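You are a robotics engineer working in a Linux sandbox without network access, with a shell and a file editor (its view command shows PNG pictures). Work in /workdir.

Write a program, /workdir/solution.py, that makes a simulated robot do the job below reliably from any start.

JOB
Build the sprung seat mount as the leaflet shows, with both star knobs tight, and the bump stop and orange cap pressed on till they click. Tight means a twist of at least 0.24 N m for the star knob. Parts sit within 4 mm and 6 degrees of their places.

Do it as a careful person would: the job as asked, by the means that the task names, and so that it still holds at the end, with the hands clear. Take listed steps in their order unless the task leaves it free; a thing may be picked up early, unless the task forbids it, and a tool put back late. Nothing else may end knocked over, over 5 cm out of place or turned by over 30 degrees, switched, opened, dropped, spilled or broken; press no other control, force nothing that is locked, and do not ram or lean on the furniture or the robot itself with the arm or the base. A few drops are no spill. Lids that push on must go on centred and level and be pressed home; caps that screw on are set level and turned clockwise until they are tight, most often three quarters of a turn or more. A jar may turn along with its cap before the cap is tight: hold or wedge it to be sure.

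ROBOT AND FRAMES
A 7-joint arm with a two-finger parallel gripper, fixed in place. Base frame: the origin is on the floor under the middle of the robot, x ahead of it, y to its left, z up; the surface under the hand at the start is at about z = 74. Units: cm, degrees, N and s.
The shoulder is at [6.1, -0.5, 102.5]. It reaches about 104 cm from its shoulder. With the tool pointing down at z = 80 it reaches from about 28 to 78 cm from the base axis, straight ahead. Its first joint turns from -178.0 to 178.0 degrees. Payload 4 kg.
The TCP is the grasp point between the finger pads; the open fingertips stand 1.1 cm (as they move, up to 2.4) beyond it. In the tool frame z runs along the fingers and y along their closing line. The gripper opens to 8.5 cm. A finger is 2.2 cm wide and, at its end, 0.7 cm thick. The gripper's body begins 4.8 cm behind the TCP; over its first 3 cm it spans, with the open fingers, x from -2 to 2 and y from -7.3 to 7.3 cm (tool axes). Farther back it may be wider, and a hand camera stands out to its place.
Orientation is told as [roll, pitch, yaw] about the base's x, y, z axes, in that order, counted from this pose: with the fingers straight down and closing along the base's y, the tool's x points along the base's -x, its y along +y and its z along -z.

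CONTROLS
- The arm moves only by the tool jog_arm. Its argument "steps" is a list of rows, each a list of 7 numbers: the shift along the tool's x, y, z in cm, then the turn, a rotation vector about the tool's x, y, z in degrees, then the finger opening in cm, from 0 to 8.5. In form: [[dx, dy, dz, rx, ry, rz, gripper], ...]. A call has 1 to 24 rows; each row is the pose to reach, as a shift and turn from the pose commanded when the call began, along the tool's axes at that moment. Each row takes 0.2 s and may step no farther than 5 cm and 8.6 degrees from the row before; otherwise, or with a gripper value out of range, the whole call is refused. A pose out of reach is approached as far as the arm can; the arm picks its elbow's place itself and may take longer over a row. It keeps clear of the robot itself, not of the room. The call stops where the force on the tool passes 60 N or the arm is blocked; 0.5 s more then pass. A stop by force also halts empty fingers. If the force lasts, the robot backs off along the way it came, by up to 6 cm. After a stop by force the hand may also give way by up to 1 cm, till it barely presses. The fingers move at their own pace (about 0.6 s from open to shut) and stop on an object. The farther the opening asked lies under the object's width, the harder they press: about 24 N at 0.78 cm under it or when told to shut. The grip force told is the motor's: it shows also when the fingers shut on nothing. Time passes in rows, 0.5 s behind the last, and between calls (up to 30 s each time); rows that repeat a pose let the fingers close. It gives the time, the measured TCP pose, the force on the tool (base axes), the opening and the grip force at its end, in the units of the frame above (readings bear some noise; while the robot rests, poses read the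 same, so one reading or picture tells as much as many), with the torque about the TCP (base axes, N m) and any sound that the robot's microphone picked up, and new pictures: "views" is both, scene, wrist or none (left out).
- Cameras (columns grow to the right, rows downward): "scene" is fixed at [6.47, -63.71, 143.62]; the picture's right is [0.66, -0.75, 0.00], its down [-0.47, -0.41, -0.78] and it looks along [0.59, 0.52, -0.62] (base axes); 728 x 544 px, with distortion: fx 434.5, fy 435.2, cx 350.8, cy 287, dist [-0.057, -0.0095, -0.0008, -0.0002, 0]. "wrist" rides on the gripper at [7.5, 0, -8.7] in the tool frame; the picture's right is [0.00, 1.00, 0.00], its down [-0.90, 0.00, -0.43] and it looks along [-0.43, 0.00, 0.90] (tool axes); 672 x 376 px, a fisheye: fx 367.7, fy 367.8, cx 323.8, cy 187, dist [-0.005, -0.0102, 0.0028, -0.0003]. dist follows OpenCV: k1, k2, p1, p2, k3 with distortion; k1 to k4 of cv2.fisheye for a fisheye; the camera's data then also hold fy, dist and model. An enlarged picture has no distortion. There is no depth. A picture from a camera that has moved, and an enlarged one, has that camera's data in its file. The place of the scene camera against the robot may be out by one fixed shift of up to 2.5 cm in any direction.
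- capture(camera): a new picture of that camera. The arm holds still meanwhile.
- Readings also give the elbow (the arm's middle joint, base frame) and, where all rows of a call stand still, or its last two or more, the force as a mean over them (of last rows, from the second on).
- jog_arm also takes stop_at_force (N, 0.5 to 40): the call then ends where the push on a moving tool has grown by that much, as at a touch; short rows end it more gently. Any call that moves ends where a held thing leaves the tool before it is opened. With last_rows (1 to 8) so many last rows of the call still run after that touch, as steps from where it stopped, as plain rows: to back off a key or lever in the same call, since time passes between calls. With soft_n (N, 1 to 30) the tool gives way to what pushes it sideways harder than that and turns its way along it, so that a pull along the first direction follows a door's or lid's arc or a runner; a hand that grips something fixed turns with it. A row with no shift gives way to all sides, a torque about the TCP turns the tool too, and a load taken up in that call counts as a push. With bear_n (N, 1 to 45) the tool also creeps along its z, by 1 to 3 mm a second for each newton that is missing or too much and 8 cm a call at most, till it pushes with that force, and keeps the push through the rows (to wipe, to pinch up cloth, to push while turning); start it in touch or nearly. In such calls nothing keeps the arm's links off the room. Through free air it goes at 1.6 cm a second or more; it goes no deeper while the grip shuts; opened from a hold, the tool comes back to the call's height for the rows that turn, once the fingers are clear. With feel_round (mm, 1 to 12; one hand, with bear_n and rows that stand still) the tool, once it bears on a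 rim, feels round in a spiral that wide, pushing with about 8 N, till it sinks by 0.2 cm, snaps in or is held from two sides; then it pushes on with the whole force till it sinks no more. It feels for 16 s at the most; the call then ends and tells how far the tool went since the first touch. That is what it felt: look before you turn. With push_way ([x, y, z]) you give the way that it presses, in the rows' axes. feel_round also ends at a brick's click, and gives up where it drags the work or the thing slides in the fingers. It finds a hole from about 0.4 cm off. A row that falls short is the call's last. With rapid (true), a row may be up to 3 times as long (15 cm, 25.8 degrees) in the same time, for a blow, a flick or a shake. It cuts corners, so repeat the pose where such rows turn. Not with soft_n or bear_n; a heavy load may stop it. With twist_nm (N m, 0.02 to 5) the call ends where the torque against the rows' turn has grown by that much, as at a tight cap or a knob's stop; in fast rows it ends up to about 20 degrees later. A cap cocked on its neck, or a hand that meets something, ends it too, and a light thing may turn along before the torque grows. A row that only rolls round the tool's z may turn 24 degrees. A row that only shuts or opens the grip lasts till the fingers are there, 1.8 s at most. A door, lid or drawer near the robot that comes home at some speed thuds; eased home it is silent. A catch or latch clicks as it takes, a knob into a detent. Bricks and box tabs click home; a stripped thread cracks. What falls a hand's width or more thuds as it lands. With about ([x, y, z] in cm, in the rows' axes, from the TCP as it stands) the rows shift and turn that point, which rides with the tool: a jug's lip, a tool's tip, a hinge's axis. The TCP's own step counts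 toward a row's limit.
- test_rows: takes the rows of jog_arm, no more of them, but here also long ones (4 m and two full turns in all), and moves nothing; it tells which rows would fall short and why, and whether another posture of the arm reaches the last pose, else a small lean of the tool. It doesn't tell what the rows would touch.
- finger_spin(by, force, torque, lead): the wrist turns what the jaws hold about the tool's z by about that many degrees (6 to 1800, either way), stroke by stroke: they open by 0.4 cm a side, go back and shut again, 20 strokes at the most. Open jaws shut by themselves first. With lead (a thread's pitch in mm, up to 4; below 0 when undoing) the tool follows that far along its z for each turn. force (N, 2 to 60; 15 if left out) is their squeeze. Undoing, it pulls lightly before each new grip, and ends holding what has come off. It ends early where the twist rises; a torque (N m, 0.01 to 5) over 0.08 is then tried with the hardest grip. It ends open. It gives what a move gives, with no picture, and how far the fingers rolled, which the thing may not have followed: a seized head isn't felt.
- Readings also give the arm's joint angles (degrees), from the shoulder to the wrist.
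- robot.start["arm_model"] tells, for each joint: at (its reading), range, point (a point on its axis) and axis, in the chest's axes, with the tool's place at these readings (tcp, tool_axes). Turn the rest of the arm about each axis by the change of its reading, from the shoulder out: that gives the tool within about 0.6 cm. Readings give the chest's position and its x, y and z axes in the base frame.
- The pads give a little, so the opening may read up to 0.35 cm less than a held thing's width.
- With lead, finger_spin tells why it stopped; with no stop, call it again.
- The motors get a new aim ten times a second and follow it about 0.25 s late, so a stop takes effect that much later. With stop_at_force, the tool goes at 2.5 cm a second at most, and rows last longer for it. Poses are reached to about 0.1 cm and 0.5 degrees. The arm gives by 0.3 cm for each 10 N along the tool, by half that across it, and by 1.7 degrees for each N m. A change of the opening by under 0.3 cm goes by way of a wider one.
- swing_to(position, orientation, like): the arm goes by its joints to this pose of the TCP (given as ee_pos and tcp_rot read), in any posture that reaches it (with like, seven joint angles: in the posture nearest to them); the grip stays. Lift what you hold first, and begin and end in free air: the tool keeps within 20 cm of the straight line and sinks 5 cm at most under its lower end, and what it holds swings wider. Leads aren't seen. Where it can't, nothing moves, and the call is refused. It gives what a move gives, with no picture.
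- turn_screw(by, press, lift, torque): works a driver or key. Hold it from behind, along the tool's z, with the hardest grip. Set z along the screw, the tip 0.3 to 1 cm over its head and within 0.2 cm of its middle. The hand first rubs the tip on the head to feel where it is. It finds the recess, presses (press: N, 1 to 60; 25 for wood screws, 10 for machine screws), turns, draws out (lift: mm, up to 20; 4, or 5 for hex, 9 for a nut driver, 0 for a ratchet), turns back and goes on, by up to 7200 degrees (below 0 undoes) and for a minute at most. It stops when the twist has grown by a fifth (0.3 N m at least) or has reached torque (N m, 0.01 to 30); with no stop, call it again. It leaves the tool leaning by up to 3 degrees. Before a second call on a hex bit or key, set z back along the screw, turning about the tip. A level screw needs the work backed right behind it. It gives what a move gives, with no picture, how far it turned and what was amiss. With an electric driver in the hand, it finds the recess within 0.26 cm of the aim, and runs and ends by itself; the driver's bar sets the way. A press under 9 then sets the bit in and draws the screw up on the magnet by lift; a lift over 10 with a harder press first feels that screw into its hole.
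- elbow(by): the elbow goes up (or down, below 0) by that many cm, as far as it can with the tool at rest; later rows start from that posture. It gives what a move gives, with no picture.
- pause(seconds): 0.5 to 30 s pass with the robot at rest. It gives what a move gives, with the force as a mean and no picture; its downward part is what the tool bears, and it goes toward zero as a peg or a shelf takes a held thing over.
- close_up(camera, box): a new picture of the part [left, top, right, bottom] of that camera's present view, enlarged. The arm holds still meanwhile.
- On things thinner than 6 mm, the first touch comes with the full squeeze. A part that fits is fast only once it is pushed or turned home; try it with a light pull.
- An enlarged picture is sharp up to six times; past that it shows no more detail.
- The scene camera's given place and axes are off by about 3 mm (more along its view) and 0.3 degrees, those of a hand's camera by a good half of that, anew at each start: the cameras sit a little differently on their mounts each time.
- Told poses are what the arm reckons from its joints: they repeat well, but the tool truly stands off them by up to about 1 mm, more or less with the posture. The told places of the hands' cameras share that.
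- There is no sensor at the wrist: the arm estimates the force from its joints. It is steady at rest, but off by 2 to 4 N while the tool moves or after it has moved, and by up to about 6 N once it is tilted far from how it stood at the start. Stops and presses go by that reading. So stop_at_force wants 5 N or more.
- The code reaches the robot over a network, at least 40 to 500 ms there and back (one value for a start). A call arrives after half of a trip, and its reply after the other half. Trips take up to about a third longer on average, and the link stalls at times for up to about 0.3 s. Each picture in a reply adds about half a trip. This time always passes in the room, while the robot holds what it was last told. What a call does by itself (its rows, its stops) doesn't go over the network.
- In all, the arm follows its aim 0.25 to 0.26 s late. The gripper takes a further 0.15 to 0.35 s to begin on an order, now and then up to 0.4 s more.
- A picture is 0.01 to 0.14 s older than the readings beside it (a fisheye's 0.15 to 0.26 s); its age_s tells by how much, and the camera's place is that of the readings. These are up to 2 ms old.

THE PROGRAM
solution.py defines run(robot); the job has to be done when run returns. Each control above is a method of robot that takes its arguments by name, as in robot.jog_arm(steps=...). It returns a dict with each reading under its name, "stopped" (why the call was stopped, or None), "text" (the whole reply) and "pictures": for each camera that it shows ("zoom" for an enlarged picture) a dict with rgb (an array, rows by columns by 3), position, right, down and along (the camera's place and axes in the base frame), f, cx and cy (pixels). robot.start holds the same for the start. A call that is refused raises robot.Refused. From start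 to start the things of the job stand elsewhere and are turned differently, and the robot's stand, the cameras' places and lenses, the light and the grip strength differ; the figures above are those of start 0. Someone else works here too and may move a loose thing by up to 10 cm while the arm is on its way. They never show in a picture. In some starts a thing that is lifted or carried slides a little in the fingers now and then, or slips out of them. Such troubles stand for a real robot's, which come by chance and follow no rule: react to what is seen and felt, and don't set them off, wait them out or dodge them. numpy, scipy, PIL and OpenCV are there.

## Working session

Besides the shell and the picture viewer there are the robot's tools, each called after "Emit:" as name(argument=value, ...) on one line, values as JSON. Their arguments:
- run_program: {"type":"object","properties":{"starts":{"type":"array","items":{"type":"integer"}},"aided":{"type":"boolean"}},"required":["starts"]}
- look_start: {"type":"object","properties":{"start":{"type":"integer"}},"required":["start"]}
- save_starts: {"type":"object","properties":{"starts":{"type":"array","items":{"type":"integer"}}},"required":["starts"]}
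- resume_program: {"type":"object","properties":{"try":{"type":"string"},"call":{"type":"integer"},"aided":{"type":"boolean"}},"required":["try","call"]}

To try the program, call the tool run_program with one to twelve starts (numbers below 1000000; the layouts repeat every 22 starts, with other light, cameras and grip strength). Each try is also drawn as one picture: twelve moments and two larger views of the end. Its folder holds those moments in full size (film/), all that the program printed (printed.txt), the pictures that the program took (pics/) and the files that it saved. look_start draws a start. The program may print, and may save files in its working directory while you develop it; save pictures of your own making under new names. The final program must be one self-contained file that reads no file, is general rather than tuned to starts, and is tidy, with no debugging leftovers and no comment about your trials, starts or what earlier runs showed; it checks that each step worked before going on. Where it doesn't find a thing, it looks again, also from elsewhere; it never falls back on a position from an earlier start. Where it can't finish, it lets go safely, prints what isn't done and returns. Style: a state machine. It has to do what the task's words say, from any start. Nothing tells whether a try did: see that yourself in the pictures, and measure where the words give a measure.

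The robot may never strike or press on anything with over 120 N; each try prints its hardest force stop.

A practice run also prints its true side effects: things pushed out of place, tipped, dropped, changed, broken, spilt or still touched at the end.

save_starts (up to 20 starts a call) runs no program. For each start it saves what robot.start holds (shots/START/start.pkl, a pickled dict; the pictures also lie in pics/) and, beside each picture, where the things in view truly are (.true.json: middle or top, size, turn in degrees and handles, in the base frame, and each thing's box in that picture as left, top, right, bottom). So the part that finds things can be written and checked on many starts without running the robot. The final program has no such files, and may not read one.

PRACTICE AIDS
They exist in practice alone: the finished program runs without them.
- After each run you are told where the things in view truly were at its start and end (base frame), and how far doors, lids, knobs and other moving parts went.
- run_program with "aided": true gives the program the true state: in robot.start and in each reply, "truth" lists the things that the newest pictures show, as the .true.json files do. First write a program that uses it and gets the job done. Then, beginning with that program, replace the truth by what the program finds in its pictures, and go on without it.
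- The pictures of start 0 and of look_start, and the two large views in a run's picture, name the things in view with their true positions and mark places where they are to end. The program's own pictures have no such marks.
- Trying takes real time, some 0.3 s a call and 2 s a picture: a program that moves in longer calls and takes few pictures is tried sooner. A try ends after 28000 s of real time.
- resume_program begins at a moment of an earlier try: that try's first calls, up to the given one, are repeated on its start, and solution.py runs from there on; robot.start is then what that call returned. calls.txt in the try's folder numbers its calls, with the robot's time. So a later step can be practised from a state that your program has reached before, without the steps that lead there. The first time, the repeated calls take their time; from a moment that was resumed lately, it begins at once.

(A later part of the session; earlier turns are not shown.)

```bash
                arm.follow(arm.arcs([arm.aim, pose]) + [pose], free=True)
            except Blocked:
                break
            views.append(arm.picture())
        world.survey(views)
        if world.base is None:
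            return self.survey if self.surveys < 3 else self.give_up
        return self.choose if self.calibrated else self.calibrate

    def calibrate(self):
        """Finds how the camera sits on the hand, from views of the base from three sides."""
        arm, world, fits = self.arm, self.world, []
        self.calibrated = True
        for twist in (-115, 0, 115):
            axes = tool_axes(azimuth(world.base.p), (0, 0), twist)
            self.travel(Pose(world.base.p + UP * 24 + axes[:, 0] * 1.5, axes))
            arm.follow([arm.aim] * 2)
            view = arm.look_at(world.base.apply(BASE.points))
            others = [pair for pair in world.solids() if pair[0] is not BASE]
            rough = world.fit_base(view, world.base, 1.0, others)
            fit = Fit(view, BASE, rough.pose, [0.3, 0.3, 0.3, 1, 1, 1], others=others)
            if fit.support > 0.6:
                fits.append(fit)
        if len(fits) == 3:
            arm.mount, world.base = calibrate(fits, world.base)
        return self.choose

    def choose(self):
        """Picks the loose part for the next step."""
        world = self.world
        if not self.steps:
            return self.inspect
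        self.step.tries += 1
        if self.step.tries > self.MOST_TRIES:
            return self.give_up
        things = [thing for thing in world.loose if thing.kind is self.step.kind]
        if not things:
            return self.search
        self.thing = min(things, key=lambda thing: reach_of(thing.middle) / 30 - thing.score + thing.failures)
        self.eyes, self.searches = [], None
        return self.find

    def search(self):
        """Looks wherever the missing part is likeliest to be, and then everywhere."""
        world, kind = self.world, self.step.kind
        if self.searches is None:
            doubtful = [thing.middle for thing in sorted(world.loose, key=lambda thing: thing.score)
                        if thing.colour == kind.colour and (thing.detail < self.CLOSE_DETAIL or not thing.kind)]
            hiding = [pose.p for shape, pose in world.solids() if shape in (BASE, PLATE.shape)][:2]
            self.searches = [self.last_seen] * (self.last_seen is not None) + doubtful[:6] + hiding * 2
            self.eyes = []
        while self.searches:
            self.look(self.searches.pop(0), 30.0)
            if any(thing.kind is kind for thing in world.loose):
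                return self.choose
        self.searches = None
        self.step.tries += 2
        return self.survey

    def find(self):
        """Looks at the chosen part from close by: it may have been moved."""
        world, kind, expected = self.world, self.thing.kind, self.thing.middle
        self.last_seen = expected
        for _ in range(3):
            self.look(expected)
            thing = world.nearest(kind, expected)
            if thing is None or flat_distance(thing.middle, expected) > 14:
                return self.choose
            if flat_distance(thing.middle, expected) < 4:
                world.update(self.arm.look_at(thing.points, 3.5))
                thing = world.nearest(kind, expected)
                if thing is None or flat_distance(thing.middle, expected) > 4:
                    return self.choose
                if thing.detail > self.CLOSE_DETAIL:
                    break
            expected = thing.middle
        thing.failures, self.thing = self.thing.failures, thing
        if kind is PLATE and self.plate_start is None:
            self.plate_start = thing.pose.p
        self.grasp = plan_grasp(world, thing, self.arm.aim)
        return self.approach if self.grasp else self.make_room

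    # ---- states: picking up

    def make_room(self):
        """Chooses between taking a neighbour away and pushing the part into the open."""
        world, thing = self.world, self.thing
        thing.failures += 1
        for other in world.loose:
            if (other.kind and other is not thing and other.failures < 2
                    and flat_distance(other.middle, thing.middle) < other.shape.span + 9
                    and plan_grasp(world, thing, self.arm.aim, other) and plan_grasp(world, other, self.arm.aim)):
                self.thing, self.eyes = other, []
                return self.find
        return self.nudge

    def nudge(self):
        """Drags the part along with the closed fingertips."""
        arm, world, thing = self.arm, self.world, self.thing
        plan = plan_nudge(world, thing)
        if plan is None:
            world.snags = []
            return self.choose
        tool, shift = plan
        arm.grip = 0.0
        self.travel(tool)
        arm.line(tool.raised(arm.aim.p[2] - tool.p[2]), free=True)
        if not arm.feel_to(tool.raised(0.6)) or not arm.feel_to(tool.raised(-0.8), 0.2, 6):
            self.ease_off()
            arm.line(arm.aim.raised(-0.25), hold=1)
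            arm.feel_to(arm.aim.shifted(shift), 0.6, 14)
        self.rise()
        arm.set_grip(FULL_OPENING)
        thing.pose, thing.detail, world.snags = thing.pose.shifted(shift / 2), 0.0, []
        return self.choose

    def approach(self):
        """Comes down over the part and measures it once more."""
        arm, world, thing = self.arm, self.world, self.thing
        arm.grip = max(self.grasp.opening, 6.0)
        self.travel(self.grasp.tool)
        if not arm.feel_to(self.grasp.tool.raised(4.0 + 3.0 * (thing.kind is PLATE))):
            return self.snagged
        arm.follow([arm.aim] * 2)
        view = arm.look_at(thing.points, 1.5)
        others = world.near(thing.middle, 6, thing)
        fit = Fit(view, thing.shape, thing.pose, [0.2, 0.2, 0.08, 1.5, 1.5, 4], 0.5, None, others, thing.colour)
        if fit.support < 0.55:
            thing.failures, thing.detail = thing.failures + 0.5, 0.0
            return self.choose
        self.grasp.tool = self.grasp.tool.shifted(fit.pose.apply(thing.shape.middle) - thing.middle)
        thing.pose = fit.pose
        return self.close_on

    def close_on(self):
        arm, thing, grasp = self.arm, self.thing, self.grasp
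        arm.grip = grasp.opening
        arm.settle(grasp.tool.raised(arm.aim.p[2] - grasp.tool.p[2]))
        drop = grasp.tool.p[2] - arm.pose.p[2]
        if not arm.feel_to(arm.aim.raised(drop), force=8):
            self.ease_off()
            if arm.pose.p[2] > grasp.tool.p[2] + 0.3 and not arm.feel_to(arm.aim.raised(
                    grasp.tool.p[2] - arm.pose.p[2]), force=8):
                self.ease_off()
                if arm.pose.p[2] > grasp.tool.p[2] + 0.3:
                    return self.snagged
        arm.set_grip(grasp.width - 0.95)
        arm.follow([arm.aim])
        widest = 3.95 if thing.kind is KNOB else grasp.width
        if arm.squeeze < 4 or not grasp.width - 0.45 < arm.opening < widest + 0.25:
            arm.set_grip(grasp.opening)
            return self.snagged
        self.world.loose.remove(thing)
        arm.load = Thing(thing.kind, centred_in_hand(thing.kind, arm.pose.inverse() @ upright(thing)))
        return self.lift

    def snagged(self):
        """Notes where the fingertips met something, so that the next grasp is another one."""
        arm = self.arm
        half, tip = arm.opening / 2 + 0.4, fingertip(arm.opening)
        self.world.snags.append(arm.pose.apply([[0, -half, tip], [0, half, tip]]))
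        self.thing.failures, self.thing.detail = self.thing.failures + 1, 0.0
        self.rise()
        return self.choose

    def lift(self):
        """Lifts the part and checks that it is held well enough to be mounted."""
        arm = self.arm
        arm.feel_to(arm.aim.raised(2.5), force=14)
        self.rise()
        self.world.snags = []
        if self.measure_load() is None or arm.load.kind is not self.step.kind:
            return self.set_down
        return self.carry

    def set_down(self):
        """Stands the part on a free spot, to be picked up again in a better way."""
        arm, world, load = self.arm, self.world, self.arm.load
        shun = [(self.plate_start, 13.0)] * (self.plate_start is not None) + [(world.base.p, 15.0)]
        tool = plan_set_down(world, load, arm.opening, arm.aim, shun)
        if tool is None:
            return self.give_up
        self.travel(tool)
        arm.feel_to(tool.raised(0.5), force=8)
        if not arm.feel_to(tool.raised(-0.1), 0.2, 6):
            self.ease_off()
        world.loose.append(Thing(load.kind, arm.part, 2.0))
        arm.let_go(arm.opening + 1.5)
        self.rise()
        return self.choose

    # ---- states: mounting

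    def carry(self):
        """Brings the part up beside its pin, where one picture shows both, and measures them."""
        arm, world, step = self.arm, self.world, self.step
        load = arm.load
        plan = plan_mounting(world, load, self.place(step.z), arm.opening, arm.aim)
        if plan is None or lean_in_hand(Pose(), load.pose) > load.kind.most_lean + 4:
            return self.set_down
        self.spin, self.short = plan
        tool = tool_for(load, self.place(step.mouth + 1.0), self.spin)
        self.travel(tool.shifted(-unit(tool.R[:, 0] * [1, 1, 0]) * (min(load.shape.radius, 4.2) + 1.3)))
        arm.follow([arm.aim] * 2)
        before = world.base
        if not self.check_base(arm.look_at(world.base.apply(BASE.points), 2.0)):
            return self.carry_again if self.find_base_again() else self.set_down
        if flat_distance(before.apply([step.x, 0, 0]), self.place(0).p) > 1.0:
            return self.carry_again
        tops = [[x, 0, step.mouth] for x in ((POST_X, -POST_X) if load.kind is PLATE else (step.x,))]
        view = self.measure_load(world.base.apply(tops))
        if view is None:
            return self.set_down
        if step.mouth > POST_TOP:
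            world.refit_built(view, PLATE)
        return self.insert

    def carry_again(self):
        self.step.tries += 1
        return self.carry if self.step.tries <= self.MOST_TRIES else self.give_up

    def tool_at(self, z):
        """The tool pose that has the load on its pin with its underside at height z."""
        place = self.place(z)
        if self.step.mouth > POST_TOP:
            plate = next(thing for thing in self.world.built if thing.kind is PLATE)
            spindle = (self.world.base @ plate.pose).apply(UP * SPINDLE_TOP)
            place = Pose([*spindle[:2], place.p[2]], place.R)
        return tool_for(self.arm.load, place, self.spin)

    def lower_to(self, z, step, force=9):
        """Lowers the load to height z, going on past brief touches. True if it got there."""
        arm = self.arm
        for _ in range(5):
            start = self.height()
            if arm.feel_to(arm.aim.raised(z - start), step, force):
                return True
            self.ease_off()
            if self.height() < z + 0.2:
                return True
            if self.height() > start - 0.12:
                break
        return False

    def insert(self):
        """Threads the part on its pin."""
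        arm, step = self.arm, self.step
        near = self.tool_at(step.mouth + 0.5)
        arm.line(self.above(near), free=True)
        if not arm.feel_to(near.raised(0.3)):
            return self.back_out
        arm.settle(near)
        arm.sounds = ''
        if step.kind in (KNOB, BUMP, CAP):
            self.lower_to(step.z, 0.2, 7)
            return self.screw_on if step.kind is KNOB else self.press_on
        if not self.lower_to(step.mouth - 0.7, 0.2):
            self.feel_round(10)
            if self.height() > step.mouth - 0.4:
                return self.back_out
        goal = step.z + self.short
        if not self.lower_to(goal + 0.4, 1.0) and self.height() > goal + 0.5:
            self.feel_round(10)
        self.lower_to(goal - 0.1, 0.2, 7)
        return self.release

    def back_out(self):
        self.arm.feel_to(self.arm.aim.raised(2.0), force=20)
        self.rise()
        return self.carry_again

    def press_on(self):
        """Presses a bump stop or cap on with the part still in the fingers."""
        if not self.press(20):
            self.ease_off()
            self.feel_round(28)
        clicked = self.press(0)
        self.ease_off()
        if clicked or self.height() < self.step.mouth - 0.35:
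            return self.release
        return self.back_out

    def release(self):
        arm = self.arm
        arm.let_go(arm.opening + 1.2)
        self.rise()
        if self.step.kind in (BUMP, CAP) and not self.press(-np.inf):
            return self.press_home
        return self.verify

    def press_home(self):
        """Presses on the top of the part with the closed fingertips."""
        arm, step = self.arm, self.step
        top = self.place(step.z + step.kind.shape.height).p
        tool = plan_pressing(self.world, top + UP * fingertip(0), arm.aim)
        arm.grip = 0.0
        self.travel(tool)
        arm.sounds = ''
        if arm.feel_to(tool.raised(1.3)):
            arm.feel_to(tool.raised(-0.3), 0.2, 8)
            self.press(40)
        self.ease_off()
        self.rise()
        return self.verify

    def screw_on(self):
        """Turns the knob on to its thread while holding it, and tries it with a light pull."""
        arm = self.arm
        if self.height() > self.step.mouth + 0.1:
            self.feel_round(8)
        start, centre = arm.aim, arm.part.p
        sweep = min(arm.joints[6] + 135, 270)
        for angles in np.array_split(np.arange(8, sweep, 8), 2):
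            sunk = arm.aim.p[2] - start.p[2]
            arm.follow([start.turned(turn_z(-angle), centre).raised(sunk) for angle in angles], bear_n=6)
        self.ease_off()
        low = arm.pose.p[2]
        arm.feel_to(arm.aim.raised(0.9), 0.15, 8)
        if arm.pose.p[2] > low + 0.45:
            return self.back_out
        arm.line(arm.aim.raised(low - arm.aim.p[2]), hold=1)
        arm.let_go(5.4)
        return self.tighten

    def tighten(self):
        """Spins the knob down until it takes the full torque twice running."""
        arm, world, step = self.arm, self.world, self.step
        arm.grip = 5.4
        self.rise()
        twist = np.clip(arm.joints[6], -100, 100)
        tool = Pose(self.place(step.z + 0.6).p + UP * (1.1 + fingertip(3.4)),
                    tool_axes(azimuth(self.place(0).p), (0, 0), twist))
        self.travel(tool.raised(3.0))
        arm.follow([arm.aim] * 2)
        self.check_base(arm.look_at(world.base.apply(BASE.points), 2.0))
        fit, there = self.see_part()
        if not there:
            return self.verify
        tool = Pose(self.place(0).p * [1, 1, 0] + UP * (fit.pose.p[2] + 1.15 + fingertip(3.4)), tool.R)
        arm.settle(tool.raised(arm.aim.p[2] - tool.p[2]))
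        arm.feel_to(arm.aim.raised(tool.p[2] - arm.pose.p[2]), force=8)
        refusals = 0
        for _ in range(8):
            arm.call('finger_spin', by=120 if refusals else 1800, lead=1.5, torque=self.TIGHT)
            arm.grip = min(arm.opening, FULL_OPENING)
            held_back = 'twist' in (arm.stopped or '')
            refusals = refusals + 1 if held_back else 0
            if refusals == 2 or (arm.stopped and not held_back):
                break
        step.tight = refusals == 2
        arm.set_grip(5.8)
        self.rise()
        return self.verify

    # ---- states: checking

    def see_part(self):
        """The fit of the present step's part on its pin, and whether it is there at all."""
        world, step = self.world, self.step
        place = self.place(step.z)
        view = self.arm.look_at(place.apply(step.kind.shape.points), 1.5)
        fit = fit_on_pin(view, step.kind, place, world.assembly())
        share = colour_share(view, world.wood, step.kind, fit.pose, world.assembly())
        return fit, fit.support > 0.5 and share > 0.4

    def verify(self):
        """Checks that the part sits at its place."""
        arm, world, step = self.arm, self.world, self.step
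        arm.grip, self.eyes = FULL_OPENING, []
        arm.line(arm.aim.raised(max(0.0, self.place(step.z).p[2] + 12 - arm.aim.p[2])), hold=3, free=True)
        for attempt in range(3):
            if attempt:
                self.look(self.place(step.z).p, 22.0)
            fit, there = self.see_part()
            too_high = world.base.local(fit.pose.p)[2] - step.z
            if there and too_high < 0.3:
                break
        if not there:
            self.last_seen = self.place(0).p
            return self.choose
        if too_high >= 0.3 or (step.kind is KNOB and not step.tight):
            step.tries += 2
            if step.tries > self.MOST_TRIES:
                return self.give_up
            if step.kind in (KNOB, BUMP, CAP):
                return self.tighten if step.kind is KNOB else self.press_home
            self.thing = Thing(step.kind, fit.pose, 2.0)
            world.loose.append(self.thing)
            self.grasp = plan_grasp(world, self.thing, arm.aim)
            return self.approach if self.grasp else self.give_up
        world.build(step.kind, Pose([step.x, 0.0, step.z]), fit.pose)
        print(f'The {step.kind.name} is on.')
        self.steps.pop(0)
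        self.last_seen = None
        return self.choose

    def after_loss(self):
        """Finds out where a part went that slipped out of the fingers."""
        arm, world = self.arm, self.world
        self.last_seen = np.r_[arm.pose.p[:2], TABLE]
        arm.set_grip(arm.opening + 2.0)
        self.rise()
        arm.call('pause', seconds=2.0)
        if flat_distance(self.last_seen, self.place(0).p) < 2.0 and self.thing.kind is self.step.kind:
            return self.verify
        self.eyes = []
        self.look(self.last_seen, 34.0)
        return self.choose

    def get_free(self):
        """Backs off upward after a blocked move and sorts the arm's posture out."""
        arm = self.arm
        arm.aim = arm.pose
        arm.line(self.above(arm.aim).raised(2.0))
        if self.mishaps % 2:
            arm.call('elbow', by=15)
        else:
            self.reset_posture(0)
        if self.world.base is None:
            return self.survey
        return self.carry_again if arm.load is not None else self.choose

    def inspect(self):
        """Takes the hand well clear of the finished mount."""
        self.arm.grip = FULL_OPENING
        self.arm.line(self.above(self.arm.aim).raised(4.0), hold=2)
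        print('The seat mount is built.')

    def give_up(self):
        """Lets go of what is held as gently as it can, and tells what is left."""
        arm = self.arm
        try:
            if arm.load is not None:
                spots = free_spots(self.world, arm.load.shape.radius)
                if spots:
                    self.travel(arm.aim.shifted((spots[0] - arm.part.p) * [1, 1, 0]))
                arm.feel_to(arm.aim.raised(TABLE - lowest(arm.aim, arm.opening, arm.load)), force=7)
                arm.let_go(arm.opening + 1.5)
            self.rise()
        except (Lost, Blocked, self.robot.Refused):
            arm.load = None
        print('Not done:', ', '.join(step.kind.name for step in self.steps))


def run(robot):
    Job(robot).run()
E
python - <<'E'
s=open('/workdir/src/k_job.py').read()
s=s.replace("        self.tries = 0\n","        self.tries, self.tight = 0, False\n")
open('/workdir/src/k_job.py','w').write(s)
s=open('/workdir/src/g_see.py').read()
s=s.replace("        self.detail = 0.0\n","        self.detail = self.failures = 0.0\n")
open('/workdir/src/g_see.py','w').write(s)
s=open('/workdir/src/h_world.py').read()
s=s.replace('''    def platforms(self''','''    def nearest(self, kind, point):
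        return min((thing for thing in self.loose if thing.kind is kind), default=None,
                   key=lambda thing: flat_distance(thing.middle, point))

    def build(self, kind, place, seen):
        """Counts a part as mounted at this place on the base."""
        self.loose = [thing for thing in self.loose if np.linalg.norm(thing.pose.p - seen.p) > 2.0]
        self.built.append(Thing(kind, self.base.inverse() @ seen if kind is KNOB else place))

    def refit_built(self, view, kind):
        thing = next(thing for thing in self.built if thing.kind is kind)
        others = [(other.shape, self.base @ other.pose) for other in self.built if other is not thing]
        fit = Fit(view, thing.shape, self.base @ thing.pose, [0.08, 0.08, 0.04, 0.4, 0.4, 0.4], others=others)
        if fit.support > 0.5:
            thing.pose = self.base.inverse() @ fit.pose

    def platforms(self''')
open('/workdir/src/h_world.py','w').write(s)
s=open('/workdir/src/i_plan.py').read()
s=s.replace('''def free_spots(''','''def plan_pressing(world, point, now):
    """The upright tool pose at this point that leaves the closed hand the most room."""
    points = world.obstacles()
    points = points[flat_distances(points, point) > 2.6]
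    tools = [Pose(point, tool_axes(azimuth(point), (0, 0), twist)) for twist in range(-140, 141, 10)]
    return max(tools, key=lambda tool: min(room(tool, 0.0, points), 1.5) - twist_change(tool, now) / 600)


def free_spots(''').replace("points[flat_distances(points, point) > 2.6]","points[np.linalg.norm((points - point)[:, :2], axis=1) > 2.6]")
open('/workdir/src/i_plan.py','w').write(s)
E
cat > dev/debug.py <<'E'


# ============================== DEV ONLY
import pickle, time, traceback, functools
np.set_printoptions(precision=2, suppress=True, linewidth=200)
_LOG = open('log.txt', 'w'); _VIEWS = []; _JOB = [None]; _CALLS = [0]
def L(*a): print(*a, file=_LOG, flush=True)
_STD = ('t','ee_pos','tcp_rot','contact_force','wrist_torque','opening','grasp_force','joint angles','elbow','chest position','chest axes','mean force',"joints allow a turn about the tool's z of")
_read = Arm.read
def _rd(self, reply):
    _read(self, reply)
    extra = [l[:200] if 'by as much as was asked' not in l else 'touch' for l in reply.get('text','').split('\n') if l.split(':')[0] not in _STD and 'truth' not in l and l.strip()]
    import sys
    f = sys._getframe(1); names = []
    while f is not None and len(names) < 4:
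        if f.f_code.co_name not in ('follow', 'line', 'run', 'w', '_rd', 'call'): names.append(f.f_code.co_name)
        f = f.f_back
    L(f"   #{_CALLS[0]} t{reply['t']:.0f} {'<'.join(names[:2])} p{self.pose.p} F{np.round(self.force,1)} op{self.opening} g{self.squeeze:.0f} q3 {self.joints[2]:.0f} q7 {self.joints[6]:.0f}", *extra if _CALLS[0] else [])
    if reply['stopped'] and not any(k in reply['stopped'] for k in ('by as much as was asked', 'the twist at the wrist')): print(f"#{_CALLS[0]} STOP", reply['stopped'][:110])
Arm.read = _rd
_pic = Arm.picture
def _picture(self, *a):
    v = _pic(self, *a); v.tag = f"#{_CALLS[0]} {_JOB[0].cur}"; v.fits = []; v.no = len(_VIEWS)
    _VIEWS.append(v); L(f'   picture {v.no} {v.tag} f{v.f:.0f}'); return v
Arm.picture = _picture
def _kind(shape):
    return next((k.name for k in ROUND_KINDS + (PLATE,) if k.shape is shape), 'base' if shape is BASE else 'other')
def _wrapfit(name):
    fn = globals()[name]
    def g(*a, **k):
        r = fn(*a, **k)
        if isinstance(r, Fit):
            J = _JOB[0]; ref = r.view.tool if name == 'fit_load' else J.world.base
            L(f'   {name} {_kind(r.shape)} at{ref.local(r.pose.p)} tilt{rotvec(align(r.guess.axis, r.pose.axis))} sup {r.support:.2f} seen {r.seen:.2f} ev {r.evidence:.0f}')
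            r.view.fits.append((_kind(r.shape), r.pose.p, r.pose.R))
        else: L(f'   {name}', r if not isinstance(r, tuple) else [x if not isinstance(x, Pose) else (x.p, rotvec(x.R)) for x in r])
        return r
    globals()[name] = g
for _n in ('fit_load', 'fit_on_pin', 'colour_share', 'calibrate', 'plan_mounting'): _wrapfit(_n)
_fb = World.fit_base
def _fit_base(self, *a):
    r = _fb(self, *a); L(f'   fit_base {r.pose.p} {heading(r.pose.R[:,0]):.2f} sup {r.support:.2f} seen {r.seen:.2f}'); return r
World.fit_base = _fit_base
def _th(t): return f"{t.kind.name if t.kind else '?' + t.colour} {np.round(t.middle,1)} t{t.pose.tilt:.0f} s{t.score:.2f} d{t.detail:.0f}"
_pg = plan_grasp
def plan_grasp(world, thing, *a):
    g = _pg(world, thing, *a)
    L('   plan_grasp', _th(thing), '->', g and f'{tool_coordinates(g.tool)} op {g.opening:.1f} w {g.width} cost {g.cost:.2f}'); return g
def _state(J):
    w = J.world; P = lambda p: None if p is None else (p.p, p.R)
    return dict(wood=w.wood, table=w.table, leaflet=P(w.leaflet), base=P(w.base), trays=[P(t) for t in w.trays], snags=list(w.snags),
        loose=[(t.kind and t.kind.name, P(t.pose), t.score, t.colour, t.detail, t.shape.radius, t.shape.height) for t in w.loose], built=[(t.kind.name, P(t.pose)) for t in w.built],
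        mount=P(J.arm.mount), load=J.arm.load and (J.arm.load.kind.name, P(J.arm.load.pose)), left=len(J.steps), aim=P(J.arm.aim), grip=J.arm.grip, plate_start=J.plate_start,
        thing=J.thing and (J.thing.kind.name, P(J.thing.pose)), spin=J.spin, short=J.short)
_STATES = []
def _wrapstate(name):
    fn = getattr(Job, name)
    @functools.wraps(fn)
    def w(self):
        self.cur = name; t0 = time.process_time(); before = list(self.world.loose)
        L(f'== {name} #{_CALLS[0]} {self.steps[0].kind.name if self.steps else ""} try {self.steps[0].tries if self.steps else 0}')
        _STATES.append((_CALLS[0], name, len(_VIEWS), _state(self)))
        if name in ('search', 'make_room', 'nudge', 'snagged', 'set_down', 'carry_again', 'back_out', 'press_home', 'get_free') or name == 'survey' and self.surveys: print(f'#{_CALLS[0]} {name} {self.steps[0].kind.name}', flush=True)
        if _CALLS[0] > 2500 or len(self.steps) <= STOP_AT_LEFT and name == 'choose': return None
        try: return fn(self)
        finally:
            for t in before:
                if t not in self.world.loose: L('   -', _th(t))
            for t in self.world.loose:
                if t not in before: L('   +', _th(t))
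            L(f'   cpu {time.process_time() - t0:.1f}')
    setattr(Job, name, w)
for _n in [n for n in 'survey calibrate choose search find make_room nudge approach close_on snagged lift set_down carry carry_again insert back_out press_on release press_home screw_on tighten verify after_loss get_free inspect give_up'.split() + MORE_STATES if hasattr(Job, n)]: _wrapstate(_n)
_print = print
def print(*a, **k):
    if 'file' not in k:
        _print(*a, file=_LOG, flush=True)
        if str(a[0]).endswith(' is on.'): return
    _print(*a, **k)
class _Robot:
    def __init__(self, robot): self.r = robot; self.start = robot.start; self.Refused = robot.Refused
    def __getattr__(self, n):
        def c(**k):
            _CALLS[0] += 1; return getattr(self.r, n)(**k)
        return c
def restore(J, S):
    w = J.world; P = lambda p: None if p is None else Pose(*p); K = {k.name: k for k in ROUND_KINDS + (PLATE,)}
    w.wood, w.table, w.leaflet, w.base, w.trays, w.snags = S['wood'], S['table'], P(S['leaflet']), P(S['base']), [P(t) for t in S['trays']], list(S['snags'])
    w.loose = []
    for n, p, sc, col, det, r, h in S['loose']:
        t = Thing(K[n], P(p), sc) if n else Thing(None, P(p), 0.0, Shape(pin(r, 0, h, .2)), col); t.detail = det; w.loose.append(t)
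    w.built = [Thing(K[n], P(p)) for n, p in S['built']]
    if hasattr(J, 'arm'):
        J.arm.mount = P(S['mount']); J.arm.load = S['load'] and Thing(K[S['load'][0]], P(S['load'][1])); J.arm.aim = P(S['aim']); J.arm.grip = S['grip']
        J.steps = J.steps[len(J.steps) - S['left']:]; J.plate_start = S['plate_start']; J.calibrated = True; J.surveys = 1; J.spin = S['spin']; J.short = S['short']
        J.thing = S['thing'] and (w.nearest(K[S['thing'][0]], S['thing'][1][0]) or Thing(K[S['thing'][0]], P(S['thing'][1])))
def run(robot):
    J = _JOB[0] = Job(_Robot(robot)); J.cur = ''; t0 = time.time()
    if RESUME:
        _CALLS[0], name, _, S = pickle.loads(RESUME); restore(J, S); J.survey_, first = J.survey, [getattr(J, name)]
        def once():
            J.survey = J.survey_; return first[0]
        J.survey = once
    try: J.run()
    except Exception: print(traceback.format_exc()[-900:])
    print(f"calls {_CALLS[0]} pics {len(_VIEWS)} t {J.arm.reply['t']:.0f} real {time.time() - t0:.0f} cpu {time.process_time():.0f}")
    pickle.dump(dict(states=_STATES, views=[dict(tag=v.tag, jpg=cv2.imencode('.png', v.rgb)[1], f=v.f, c=v.centre, told=(v.told.p, v.told.R), cam=(v.camera.p, v.camera.R), tool=(v.tool.p, v.tool.R), opening=v.opening, carried=[(_kind(s), p.p, p.R) for s, p in v.carried], fits=v.fits) for v in _VIEWS[-1:] * 0 + _VIEWS]), open('dbg.pkl', 'wb'))
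E
cat > dev/build.py <<'E'
"""python dev/build.py [final] [left=N] [resume=RUN:CALL[:STATE]]"""
import glob,sys,pickle
src=''.join(open(f).read() for f in sorted(glob.glob('/workdir/src/[a-z]_*.py')))
args=dict(a.split('=') if '=' in a else (a,1) for a in sys.argv[1:])
if 'final' not in args:
    res=None
    if 'resume' in args:
        run,call,*name=args['resume'].split(':')
        S=[s for s in pickle.load(open(f'/workdir/runs/{run}/dbg.pkl','rb'))['states'] if s[0]==int(call) and (not name or s[1]==name[0])][0]
        res=pickle.dumps(S); print('resume at',S[:2])
    src+=f"\nSTOP_AT_LEFT={args.get('left',-1)}\nMORE_STATES=[]\nRESUME={res!r}\n"+open('/workdir/dev/debug.py').read()
    if 'extra' in args: src+=open(args['extra']).read()
compile(src,'solution.py','exec')
open('/workdir/solution.py','w').write(src); print(len(src.split('\n')),'lines')
E
python dev/build.py left=13; cat > tmp/p1.py <<'E'
exec(open('/workdir/dev/load.py').read())
np.set_printoptions(precision=1)
for run in sys.argv[1:] or RUNS:
    w=World(); tr,w.leaflet,w.base,w.table,lo=pickle.load(open(f'tmp/w_{run}.pkl','rb')); w.trays=tr
    w.loose=[Thing(NAMES[n],p) for n,p in lo if n]
    now=tool_pose([0,50,100,0,0,0]); out=[]; t0=time.time()
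    for t in w.loose:
        g=plan_grasp(w,t,now)
        if g is None or g.cost>2.5: out.append(f"{t.kind.name} r{reach_of(t.middle):.0f} t{t.pose.tilt:.0f} "+('NONE' if g is None else f'c{g.cost:.1f} lean{lean_in_hand(g.tool,t.pose):.0f}'))
    t1=time.time()
    for t in w.loose: p=plan_look(w,t.middle,now,25)
    print(run,f'{t1-t0:.1f}s look {time.time()-t1:.1f}s',*out,sep=' | ')
E
python tmp/p1.py
```

```text
2331 lines
017_start1 | 4.9s look 1.4s | rebound buffer r46 t0 NONE | rebound buffer r93 t72 NONE
018_start2 | 2.9s look 1.4s | star knob r82 t0 c4.7 lean30
018_start3 | 2.8s look 1.4s | rebound buffer r84 t0 c2.6 lean30
018_start5 | 4.1s look 1.4s | ball cage r65 t0 c4.1 lean0
018_start7 | 3.6s look 1.4s | coil spring r89 t96 NONE | rebound buffer r93 t72 NONE | rebound buffer r89 t0 c3.3 lean42 | star knob r57 t86 c7.3 lean66
018_start12 | 2.9s look 1.4s | orange cap r82 t0 c5.2 lean24 | star knob r82 t168 c13.1 lean144 | rebound buffer r93 t67 NONE
018_start17 | 2.9s look 1.2s
018_start19 | 2.8s look 1.3s
007_start4 | 2.9s look 1.4s | bearing race r77 t0 c2.7 lean18 | rebound buffer r86 t77 NONE
007_start8 | 2.9s look 1.3s | ball cage r82 t0 c3.4 lean24 | star knob r83 t0 c4.7 lean30
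007_start15 | 3.7s look 1.4s | ball cage r32 t92 c6.0 lean126 | star knob r77 t0 c4.1 lean18
```

Emit:
run_program(starts=[0])

```text
start 0: the program ran to its end; ended at 211 s after 118 calls; force stops 0; side effects: none; picture: runs/020_start0/film.png
truly, at the start (base frame, cm): mount base middle [49.2, -4.4, 80.1], turned 88.0 degrees; spring seat middle [39.1, 20.9, 75.3], turned -47.0 degrees; coil spring middle [65.3, 12.8, 77.5], turned 106.0 degrees; guide bush middle [53.2, 15.7, 75.3], turned -72.0 degrees; rebound buffer middle [36.1, -24.0, 75.1], turned 29.0 degrees; spring seat middle [32.9, 30.7, 75.3], turned 76.0 degrees; coil spring middle [52.8, 26.2, 77.9], turned 88.0 degrees; guide bush middle [56.5, 43.6, 74.9], turned -40.0 degrees; rebound buffer middle [67.3, -26.0, 74.7], turned 176.0 degrees; bridge plate middle [31.1, 0.1, 77.8], turned 91.0 degrees; bearing race middle [49.1, -44.1, 74.8], turned -155.0 degrees; ball cage middle [28.1, -18.0, 74.4], turned -173.0 degrees; seat flange middle [53.8, -32.5, 75.4], turned 170.0 degrees; star knob middle [42.0, -29.9, 75.8], turned -133.0 degrees; star knob middle [42.1, -52.6, 75.4], turned 138.0 degrees; bump stop middle [62.2, 3.2, 76.0], turned 147.0 degrees
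truly, at the end (base frame, cm): mount base middle [49.2, -4.4, 80.1], turned 88.0 degrees; spring seat middle [49.4, 3.7, 75.7], turned -67.0 degrees; coil spring middle [65.3, 12.8, 77.5], turned 106.0 degrees; guide bush middle [53.2, 15.7, 75.3], turned -72.0 degrees; rebound buffer middle [36.1, -24.0, 75.1], turned 29.0 degrees; spring seat middle [49.0, -12.3, 75.7], turned 5.0 degrees; coil spring middle [52.8, 26.2, 77.9], turned 88.0 degrees; guide bush middle [56.5, 43.6, 74.9], turned -40.0 degrees; rebound buffer middle [67.3, -26.0, 74.7], turned 176.0 degrees; bridge plate middle [31.1, 0.1, 77.8], turned 91.0 degrees; bearing race middle [49.1, -44.1, 74.8], turned -155.0 degrees; ball cage middle [28.1, -18.0, 74.4], turned -173.0 degrees; seat flange middle [53.8, -32.5, 75.4], turned 170.0 degrees; star knob middle [42.0, -29.9, 75.8], turned -133.0 degrees; star knob middle [42.1, -52.6, 75.4], turned 138.0 degrees; bump stop middle [49.2, -4.4, 76.8], turned 112.0 degrees
calls 118 pics 30 t 210 real 412 cpu 24
```

```bash
cd /workdir; ls runs/020_start0; cut -c1-190 runs/020_start0/log.txt | head -230
```

```text
calls.txt
dbg.pkl
film
film.png
log.txt
pics
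printed.txt
solution.py
   #0 t0 __init__<__init__ p[ 48.84  23.84 108.81] F[0. 0. 0.] op8.5 g0 q3 -30 q7 141
== survey #0 spring seat try 0
   #1 t1 set_grip<survey p[ 48.84  23.84 108.81] F[-0.1  0.1  0.1] op8.5 g0 q3 -30 q7 141
   #2 t2 rise<survey p[ 48.84  23.84 108.81] F[-0.3  0.2  0.1] op8.5 g0 q3 -30 q7 141
   #3 t3 reset_posture<survey p[ 49.68  24.32 107.94] F[-0.3 -0.3 -0.1] op8.5 g0 q3 -30 q7 141
   #4 t16 swing<reset_posture p[ 51.84 -26.52 109.99] F[ 0.7 -1.1  0.4] op8.5 g0 q3 2 q7 -89
   #5 t18 survey<<module> p[ 32.53 -45.81 110.08] F[-1.   0.4  0.3] op8.5 g0 q3 12 q7 -86
   picture 0 #6 survey f363
   #7 t21 survey<<module> p[ 50.97 -28.13 109.99] F[-0.2 -1.8 -0.3] op8.5 g0 q3 3 q7 -89
   picture 1 #8 survey f363
   #9 t24 survey<<module> p[ 58.92  -3.67 110.  ] F[-0.2 -0.1 -0.6] op8.5 g0 q3 -6 q7 -92
   picture 2 #10 survey f363
   #11 t27 survey<<module> p[ 54.46  21.44 109.97] F[-0.6 -0.3  0.6] op8.5 g0 q3 -14 q7 -95
   picture 3 #12 survey f363
   #13 t30 survey<<module> p[ 38.61  41.77 109.96] F[ 0.2 -1.2  0.5] op8.5 g0 q3 -22 q7 -98
   picture 4 #14 survey f363
   #15 t32 survey<<module> p[ 15.18  52.11 110.08] F[ 0.  -0.5 -0.7] op8.5 g0 q3 -30 q7 -100
   picture 5 #16 survey f363
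   fit_base [49.29 -4.83 73.94] 88.11 sup 0.84 seen 1.00
   fit_base [49.29 -4.83 73.94] 88.11 sup 0.83 seen 1.00
   fit_base [49.29 -4.83 73.94] 88.12 sup 0.84 seen 1.00
   fit_base [49.97 -4.87 73.99] 83.19 sup 0.42 seen 1.00
   fit_base [49.29 -4.83 73.94] 88.13 sup 0.84 seen 1.00
   fit_base [49.29 -4.83 73.94] 88.12 sup 0.83 seen 1.00
   + bridge plate [31.  -0.2 77.4] t7 s1.67 d9
   + coil spring [65.6 12.4 77. ] t0 s1.74 d10
   + coil spring [52.9 26.1 77.5] t1 s1.57 d7
   + ?yellow [83.4 58.8 75. ] t0 s0.00 d2
   + guide bush [53.4 15.4 75.3] t0 s1.51 d9
   + orange cap [ 51.8 -24.2  75.2] t0 s1.67 d3
   + ball cage [ 28.  -18.4  74.4] t0 s1.72 d8
   + rebound buffer [ 35.9 -24.4  75.1] t0 s1.42 d8
   + rebound buffer [ 67.1 -26.5  74.7] t0 s1.40 d7
   + star knob [ 41.8 -30.3  75.8] t0 s1.52 d9
   + seat flange [ 53.6 -32.9  75.4] t0 s1.71 d9
   + bearing race [ 48.9 -44.5  74.8] t0 s1.71 d10
   + bump stop [62.3  2.8 76. ] t0 s1.23 d8
   + ?red [ 51.4 -24.4  77.9] t0 s0.00 d4
   + star knob [ 41.6 -53.   75.4] t0 s1.38 d8
   + spring seat [39.5 20.8 75.2] t0 s1.56 d9
   + spring seat [33.3 30.6 75.3] t0 s1.52 d8
   + guide bush [56.9 43.4 74.9] t0 s1.63 d9
   cpu 13.4
== calibrate #16 spring seat try 0
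   #17 t51 travel<calibrate p[48.58 -6.05 98.18] F[-0.4  1.   1.1] op8.5 g0 q3 5 q7 -111
   #18 t52 calibrate<<module> p[48.59 -6.05 98.17] F[-0.5  0.6  1.1] op8.5 g0 q3 5 q7 -111
   picture 6 #19 calibrate f649
   fit_base [49.06 -4.78 73.89] 88.21 sup 0.78 seen 1.00
   #20 t58 travel<calibrate p[50.76 -4.96 97.94] F[-0.2  0.  -0.3] op8.5 g0 q3 -20 q7 -8
   #21 t59 calibrate<<module> p[50.75 -4.96 97.94] F[-0.5 -0.8 -0.4] op8.5 g0 q3 -20 q7 -8
   picture 7 #22 calibrate f703
   fit_base [49.39 -4.46 73.87] 88.24 sup 0.76 seen 1.00
   #23 t64 travel<calibrate p[48.8  -3.42 98.  ] F[ 0.6 -0.5 -0.2] op8.5 g0 q3 -49 q7 93
   #24 t65 calibrate<<module> p[48.8  -3.42 98.01] F[ 0.4 -0.8 -0.1] op8.5 g0 q3 -49 q7 93
   picture 8 #25 calibrate f631
   fit_base [48.98 -4.27 73.87] 88.30 sup 0.81 seen 1.00
   calibrate [(array([0.03, 0.21, 0.02]), array([-0.12,  0.08,  0.07])), (array([49.13, -4.5 , 73.94]), array([-0.02,  0.04, 88.21]))]
   cpu 0.6
== choose #25 spring seat try 0
   cpu 0.0
== find #25 spring seat try 1
   #26 t68 travel<look p[41.12 18.26 91.26] F[ 0.1  0.4 -0.5] op8.5 g0 q3 -49 q7 68
   picture 9 #27 find f363
   fit_base [49.11 -4.47 73.98] 88.19 sup 0.87 seen 0.50
   picture 10 #28 find f1257
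   plan_grasp spring seat [39.1 20.8 75.3] t0 s1.90 d51 -> [32.15 39.15 77.58  0.01 -0.02 92.61] op 4.7 w 2.87 cost 0.46
   - coil spring [52.9 26.1 77.5] t1 s1.57 d7
   - spring seat [39.5 20.8 75.2] t0 s1.56 d9
   + coil spring [52.9 26.2 77.8] t0 s1.81 d12
   + ?pale [48.2 39.5 75. ] t0 s0.00 d5
   + spring seat [39.1 20.8 75.3] t0 s1.90 d51
   + ?pale [36.9 12.4 74.9] t0 s0.00 d24
   cpu 1.7
== approach #28 spring seat try 1
   #29 t72 travel<approach p[39.09 20.84 89.35] F[ 0.1 -1.3  0.9] op6.04 g0 q3 -48 q7 64
   #30 t76 feel_to<approach p[39.06 20.89 81.6 ] F[0.  0.6 1.5] op6.01 g0 q3 -42 q7 56
   #31 t77 approach<<module> p[39.08 20.88 81.64] F[-0.7  0.4  0.5] op6.01 g0 q3 -42 q7 56
   picture 11 #32 approach f1375
   cpu 0.1
== close_on #32 spring seat try 1
   #33 t79 settle<close_on p[39.08 20.89 81.63] F[-0.2  0.5  0.6] op4.72 g0 q3 -42 q7 56
   #34 t80 settle<close_on p[39.19 20.81 81.52] F[-0.7  0.4  1.1] op4.72 g0 q3 -42 q7 56
   #35 t81 settle<close_on p[39.17 20.84 81.65] F[-0.9  0.6  0.6] op4.72 g0 q3 -42 q7 56
   #36 t84 feel_to<close_on p[39.16 20.82 77.59] F[ 0.8 -0.1  1.1] op4.72 g0 q3 -36 q7 52
   #37 t85 set_grip<close_on p[39.15 20.81 77.57] F[-0.1  0.6  1. ] op2.85 g20 q3 -36 q7 52
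   #38 t86 close_on<<module> p[39.14 20.81 77.57] F[-0.4  0.8  1. ] op2.85 g19 q3 -36 q7 52
   - spring seat [39.1 20.8 75.3] t0 s1.90 d51
   cpu 0.0
== lift #38 spring seat try 1
   #39 t88 feel_to<lift p[39.09 20.82 80.06] F[-2.2 -1.4 -1.3] op2.85 g20 q3 -39 q7 54
   #40 t89 rise<lift p[39.12 20.73 91.42] F[-1.1  0.7 -1.4] op2.85 g20 q3 -51 q7 66
   picture 12 #41 lift f1199
   fit_load spring seat at[ 0.04 -0.05  3.23] tilt[-0.3   0.14 -0.  ] sup 0.88 seen 0.93 ev 180
   cpu 0.1
== carry #41 spring seat try 1
   plan_mounting [250, np.float64(3.9)]
   #42 t93 travel<carry p[50.   -0.23 91.36] F[-0.8 -1.1 -0.3] op2.81 g20 q3 -42 q7 76
   #43 t94 carry<<module> p[50.   -0.24 91.34] F[-0.3 -0.9 -0. ] op2.81 g19 q3 -42 q7 76
   picture 13 #44 carry f452
   fit_base [49.14 -4.46 73.93] 88.24 sup 0.75 seen 0.64
   picture 14 #45 carry f999
   fit_load spring seat at[-0.   -0.02  3.17] tilt[-0.11 -0.04  0.  ] sup 0.81 seen 0.92 ev 161
   cpu 0.9
== insert #45 spring seat try 1
   #46 t96 insert<<module> p[49.37  3.51 91.4 ] F[-1.3 -1.4 -1.4] op2.81 g19 q3 -43 q7 71
   #47 t97 feel_to<insert p[49.35  3.58 90.05] F[-1.8  0.4  1. ] op2.81 g19 q3 -42 q7 70
   #48 t98 settle<insert p[49.37  3.6  89.77] F[-2.2  0.5  1.4] op2.81 g20 q3 -42 q7 70
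   #49 t100 settle<insert p[49.48  3.49 89.77] F[-2.1  0.1  1.6] op2.81 g19 q3 -42 q7 70
   #50 t101 settle<insert p[49.37  3.59 89.87] F[-0.8 -0.2  1.1] op2.81 g19 q3 -42 q7 70
   #51 t103 feel_to<lower_to p[49.29  3.56 88.52] F[-0.2  1.4  1.7] op2.81 g19 q3 -41 q7 69
   #52 t106 feel_to<lower_to p[49.36  3.53 82.26] F[-0.8  0.2  1.1] op2.81 g19 q3 -36 q7 65
   #53 t108 feel_to<lower_to p[49.37  3.56 81.72] F[-1.6  0.2  1.4] op2.81 g19 q3 -36 q7 64
   cpu 0.0
== release #53 spring seat try 1
   #54 t109 set_grip<let_go p[49.36  3.56 81.72] F[-1.9  0.4  1.1] op4.06 g0 q3 -36 q7 64
   #55 t110 rise<release p[49.34  3.57 90.47] F[ 0.4  1.  -1.7] op4.06 g0 q3 -42 q7 70
   cpu 0.0
== verify #55 spring seat try 1
   #56 t112 verify<<module> p[49.35  3.59 90.42] F[-0.3  0.  -1.2] op8.5 g0 q3 -42 q7 70
   picture 15 #57 verify f1995
   fit_on_pin spring seat at[8.   0.03 0.85] tilt[ 0.15  0.04 -0.  ] sup 0.85 seen 0.78 ev 166
   colour_share 1.0
The spring seat is on.
   cpu 0.2
== choose #57 spring seat try 0
   cpu 0.0
== find #57 spring seat try 1
   #58 t116 travel<look p[35.6  28.66 91.29] F[-1.1 -0.5 -0.1] op8.5 g0 q3 -53 q7 65
   picture 16 #59 find f363
   fit_base [49.11 -4.45 73.99] 88.29 sup 0.95 seen 0.19
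   picture 17 #60 find f1257
   plan_grasp spring seat [32.9 30.6 75.3] t0 s1.93 d52 -> [ 48.72  40.73  77.58  -0.    -0.04 100.27] op 4.7 w 2.87 cost 0.47
   - spring seat [33.3 30.6 75.3] t0 s1.52 d8
   - ?pale [48.2 39.5 75. ] t0 s0.00 d5
   + spring seat [32.9 30.6 75.3] t0 s1.93 d52
   cpu 1.3
== approach #60 spring seat try 1
   #61 t120 travel<approach p[32.86 30.56 89.3 ] F[-0.2 -0.1  0.1] op6.04 g0 q3 -54 q7 68
   #62 t123 feel_to<approach p[32.88 30.58 81.58] F[-0.1  0.6  1.9] op6.04 g0 q3 -46 q7 61
   #63 t125 approach<<module> p[32.88 30.58 81.59] F[-0.2  0.7  1.5] op6.04 g0 q3 -46 q7 61
   picture 18 #64 approach f1374
   cpu 0.1
== close_on #64 spring seat try 1
   #65 t127 settle<close_on p[32.88 30.58 81.58] F[0.1 0.5 0.8] op4.72 g0 q3 -46 q7 61
   #66 t128 settle<close_on p[32.82 30.69 81.56] F[0.3 0.  0.7] op4.72 g0 q3 -46 q7 61
   #67 t129 settle<close_on p[32.88 30.62 81.58] F[-0.7  0.6  0.2] op4.72 g0 q3 -46 q7 61
   #68 t131 feel_to<close_on p[32.86 30.61 77.59] F[-0.6 -1.9  0.4] op4.72 g0 q3 -42 q7 57
   #69 t133 set_grip<close_on p[32.86 30.61 77.61] F[-0.7 -1.   0.3] op2.77 g24 q3 -42 q7 57
   #70 t134 close_on<<module> p[32.86 30.61 77.61] F[-0.7 -0.8 -0.1] op2.77 g24 q3 -42 q7 57
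   - spring seat [32.8 30.6 75.3] t0 s1.93 d52
   cpu 0.0
== lift #70 spring seat try 1
   #71 t136 feel_to<lift p[32.8  30.62 80.09] F[-2.3 -0.4 -1.2] op2.77 g24 q3 -44 q7 60
   #72 t137 rise<lift p[32.84 30.56 91.46] F[-2.6 -0.4 -1. ] op2.77 g23 q3 -55 q7 70
   picture 19 #73 lift f1206
   fit_load spring seat at[-0.03  0.05  3.51] tilt[ 0.97 -0.84 -0.  ] sup 0.87 seen 0.92 ev 175
   cpu 0.1
== carry #73 spring seat try 1
   plan_mounting [200, np.float64(3.5999999999999996)]
   #74 t142 travel<carry p[ 48.15 -16.17  91.57] F[-0.3  0.4  0.5] op2.77 g23 q3 -38 q7 81
   #75 t144 carry<<module> p[ 48.17 -16.15  91.58] F[-0.7 -0.2  1.3] op2.77 g23 q3 -38 q7 81
   picture 20 #76 carry f432
   fit_base [49.15 -4.46 73.94] 88.22 sup 0.77 seen 0.60
   picture 21 #77 carry f1026
   fit_load spring seat at[-0.05 -0.01  3.51] tilt[-0.01  0.07  0.  ] sup 0.77 seen 0.93 ev 166
   cpu 1.3
== insert #77 spring seat try 1
   #78 t146 insert<<module> p[ 49.03 -12.51  91.78] F[ 0.   1.3 -0.6] op2.77 g24 q3 -38 q7 77
   #79 t147 feel_to<insert p[ 48.98 -12.46  90.42] F[-0.7 -0.4  0.7] op2.77 g23 q3 -37 q7 76
   #80 t148 settle<insert p[ 48.96 -12.47  90.16] F[-1.3 -0.6  1.7] op2.77 g24 q3 -37 q7 76
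   #81 t150 settle<insert p[ 49.05 -12.39  90.14] F[-0.8 -0.8  1.2] op2.77 g23 q3 -37 q7 76
   #82 t151 settle<insert p[ 49.05 -12.39  90.15] F[-1.  -1.   1.3] op2.77 g23 q3 -37 q7 76
   #83 t153 feel_to<lower_to p[ 49.   -12.42  88.91] F[ 0.3 -0.8  1.6] op2.77 g23 q3 -36 q7 75
   #84 t156 feel_to<lower_to p[ 48.99 -12.4   82.25] F[ 0.7 -0.1  1.2] op2.77 g24 q3 -32 q7 72
   #85 t158 feel_to<lower_to p[ 49.01 -12.41  81.74] F[ 0.1 -1.7  1.2] op2.77 g24 q3 -32 q7 71
   cpu 0.0
== release #85 spring seat try 1
   #86 t160 set_grip<let_go p[ 49.02 -12.43  81.77] F[ 0.1 -1.5  0.6] op4.02 g0 q3 -32 q7 71
   #87 t161 rise<release p[ 49.02 -12.38  90.48] F[ 0.1 -0.3 -0.6] op4.02 g0 q3 -38 q7 75
   cpu 0.0
== verify #87 spring seat try 1
   #88 t164 verify<<module> p[ 48.97 -12.44  90.47] F[-0.4  0.3 -0.2] op8.5 g0 q3 -38 q7 76
   picture 22 #89 verify f1998
   fit_on_pin spring seat at[-7.96 -0.02  0.82] tilt[ 0.15  0.01 -0.  ] sup 0.86 seen 0.78 ev 166
   colour_share 1.0
The spring seat is on.
   cpu 0.2
== choose #89 bump stop try 0
   cpu 0.0
== find #89 bump stop try 1
   #90 t167 travel<look p[62.4  -0.25 91.94] F[-0.8 -1.8  1. ] op8.5 g0 q3 -38 q7 75
   picture 23 #91 find f363
   fit_base [49.16 -4.45 73.96] 88.26 sup 0.87 seen 0.68
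   picture 24 #92 find f1399
   plan_grasp bump stop [62.2  3.1 75.9] t0 s1.57 d57 -> [ 3.18 56.24 76.39 -0.05  0.1  93.05] op 5.4 w 3.6 cost 0.00
   - coil spring [65.6 12.4 77. ] t0 s1.74 d10
   - bump stop [62.3  2.8 76. ] t0 s1.23 d8
   + coil spring [65.3 12.8 77.4] t0 s1.79 d11
   + bump stop [62.2  3.1 75.9] t0 s1.57 d57
   cpu 2.0
== approach #92 bump stop try 1
   #93 t171 travel<approach p[62.15  3.1  89.28] F[-1.2 -0.5  0.2] op6.04 g0 q3 -37 q7 73
   #94 t175 feel_to<approach p[62.13  3.12 80.38] F[-0.4 -0.4  3. ] op6.04 g0 q3 -34 q7 71
   #95 t176 approach<<module> p[62.19  3.09 80.41] F[-0.4 -1.3  2.5] op6.04 g0 q3 -34 q7 71
   picture 25 #96 approach f1326
   cpu 0.1
== close_on #96 bump stop try 1
   #97 t178 settle<close_on p[62.18  3.1  80.41] F[-0.9 -1.2  1.5] op5.42 g0 q3 -34 q7 70
   #98 t179 settle<close_on p[62.18  3.1  80.4 ] F[-0.9 -1.   1.8] op5.42 g0 q3 -34 q7 70
   #99 t180 settle<close_on p[62.18  3.1  80.41] F[-0.9 -1.1  1.7] op5.42 g0 q3 -34 q7 70
   #100 t183 feel_to<close_on p[62.1   3.17 76.4 ] F[-1.2  0.6  0.8] op5.42 g0 q3 -33 q7 68
   #101 t184 set_grip<close_on p[62.09  3.17 76.43] F[-1.2  0.6  0.6] op3.55 g20 q3 -33 q7 68
   #102 t185 close_on<<module> p[62.09  3.17 76.43] F[-0.9  0.7  0.8] op3.55 g20 q3 -33 q7 68
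   - bump stop [62.1  3.1 75.9] t0 s1.57 d57
   cpu 0.0
== lift #102 bump stop try 1
   #103 t187 feel_to<lift p[62.16  3.11 78.97] F[-1.  -0.2 -1.1] op3.55 g20 q3 -34 q7 69
   #104 t188 rise<lift p[62.12  3.13 90.69] F[ 0.5 -0.6 -0.4] op3.55 g21 q3 -38 q7 73
   picture 26 #105 lift f1066
   fit_load bump stop at[-0.05 -0.02  2.48] tilt[-10.07  -0.7    0.09] sup 0.57 seen 0.99 ev 111
   cpu 0.6
== carry #105 bump stop try 1
   plan_mounting [230, 0.0]
   #106 t191 travel<carry p[47.63 -7.08 90.69] F[-1.   0.4  0.8] op3.55 g21 q3 -32 q7 52
   #107 t193 carry<<module> p[47.63 -7.07 90.67] F[-0.8  0.8  0.8] op3.55 g20 q3 -32 q7 52
   picture 27 #108 carry f413
   fit_base [49.12 -4.47 73.94] 88.23 sup 0.80 seen 0.70
   picture 28 #109 carry f670
   fit_load bump stop at[-0.09 -0.03  2.49] tilt[-8.56  5.06 -0.04] sup 0.50 seen 0.99 ev 98
   cpu 0.7
```

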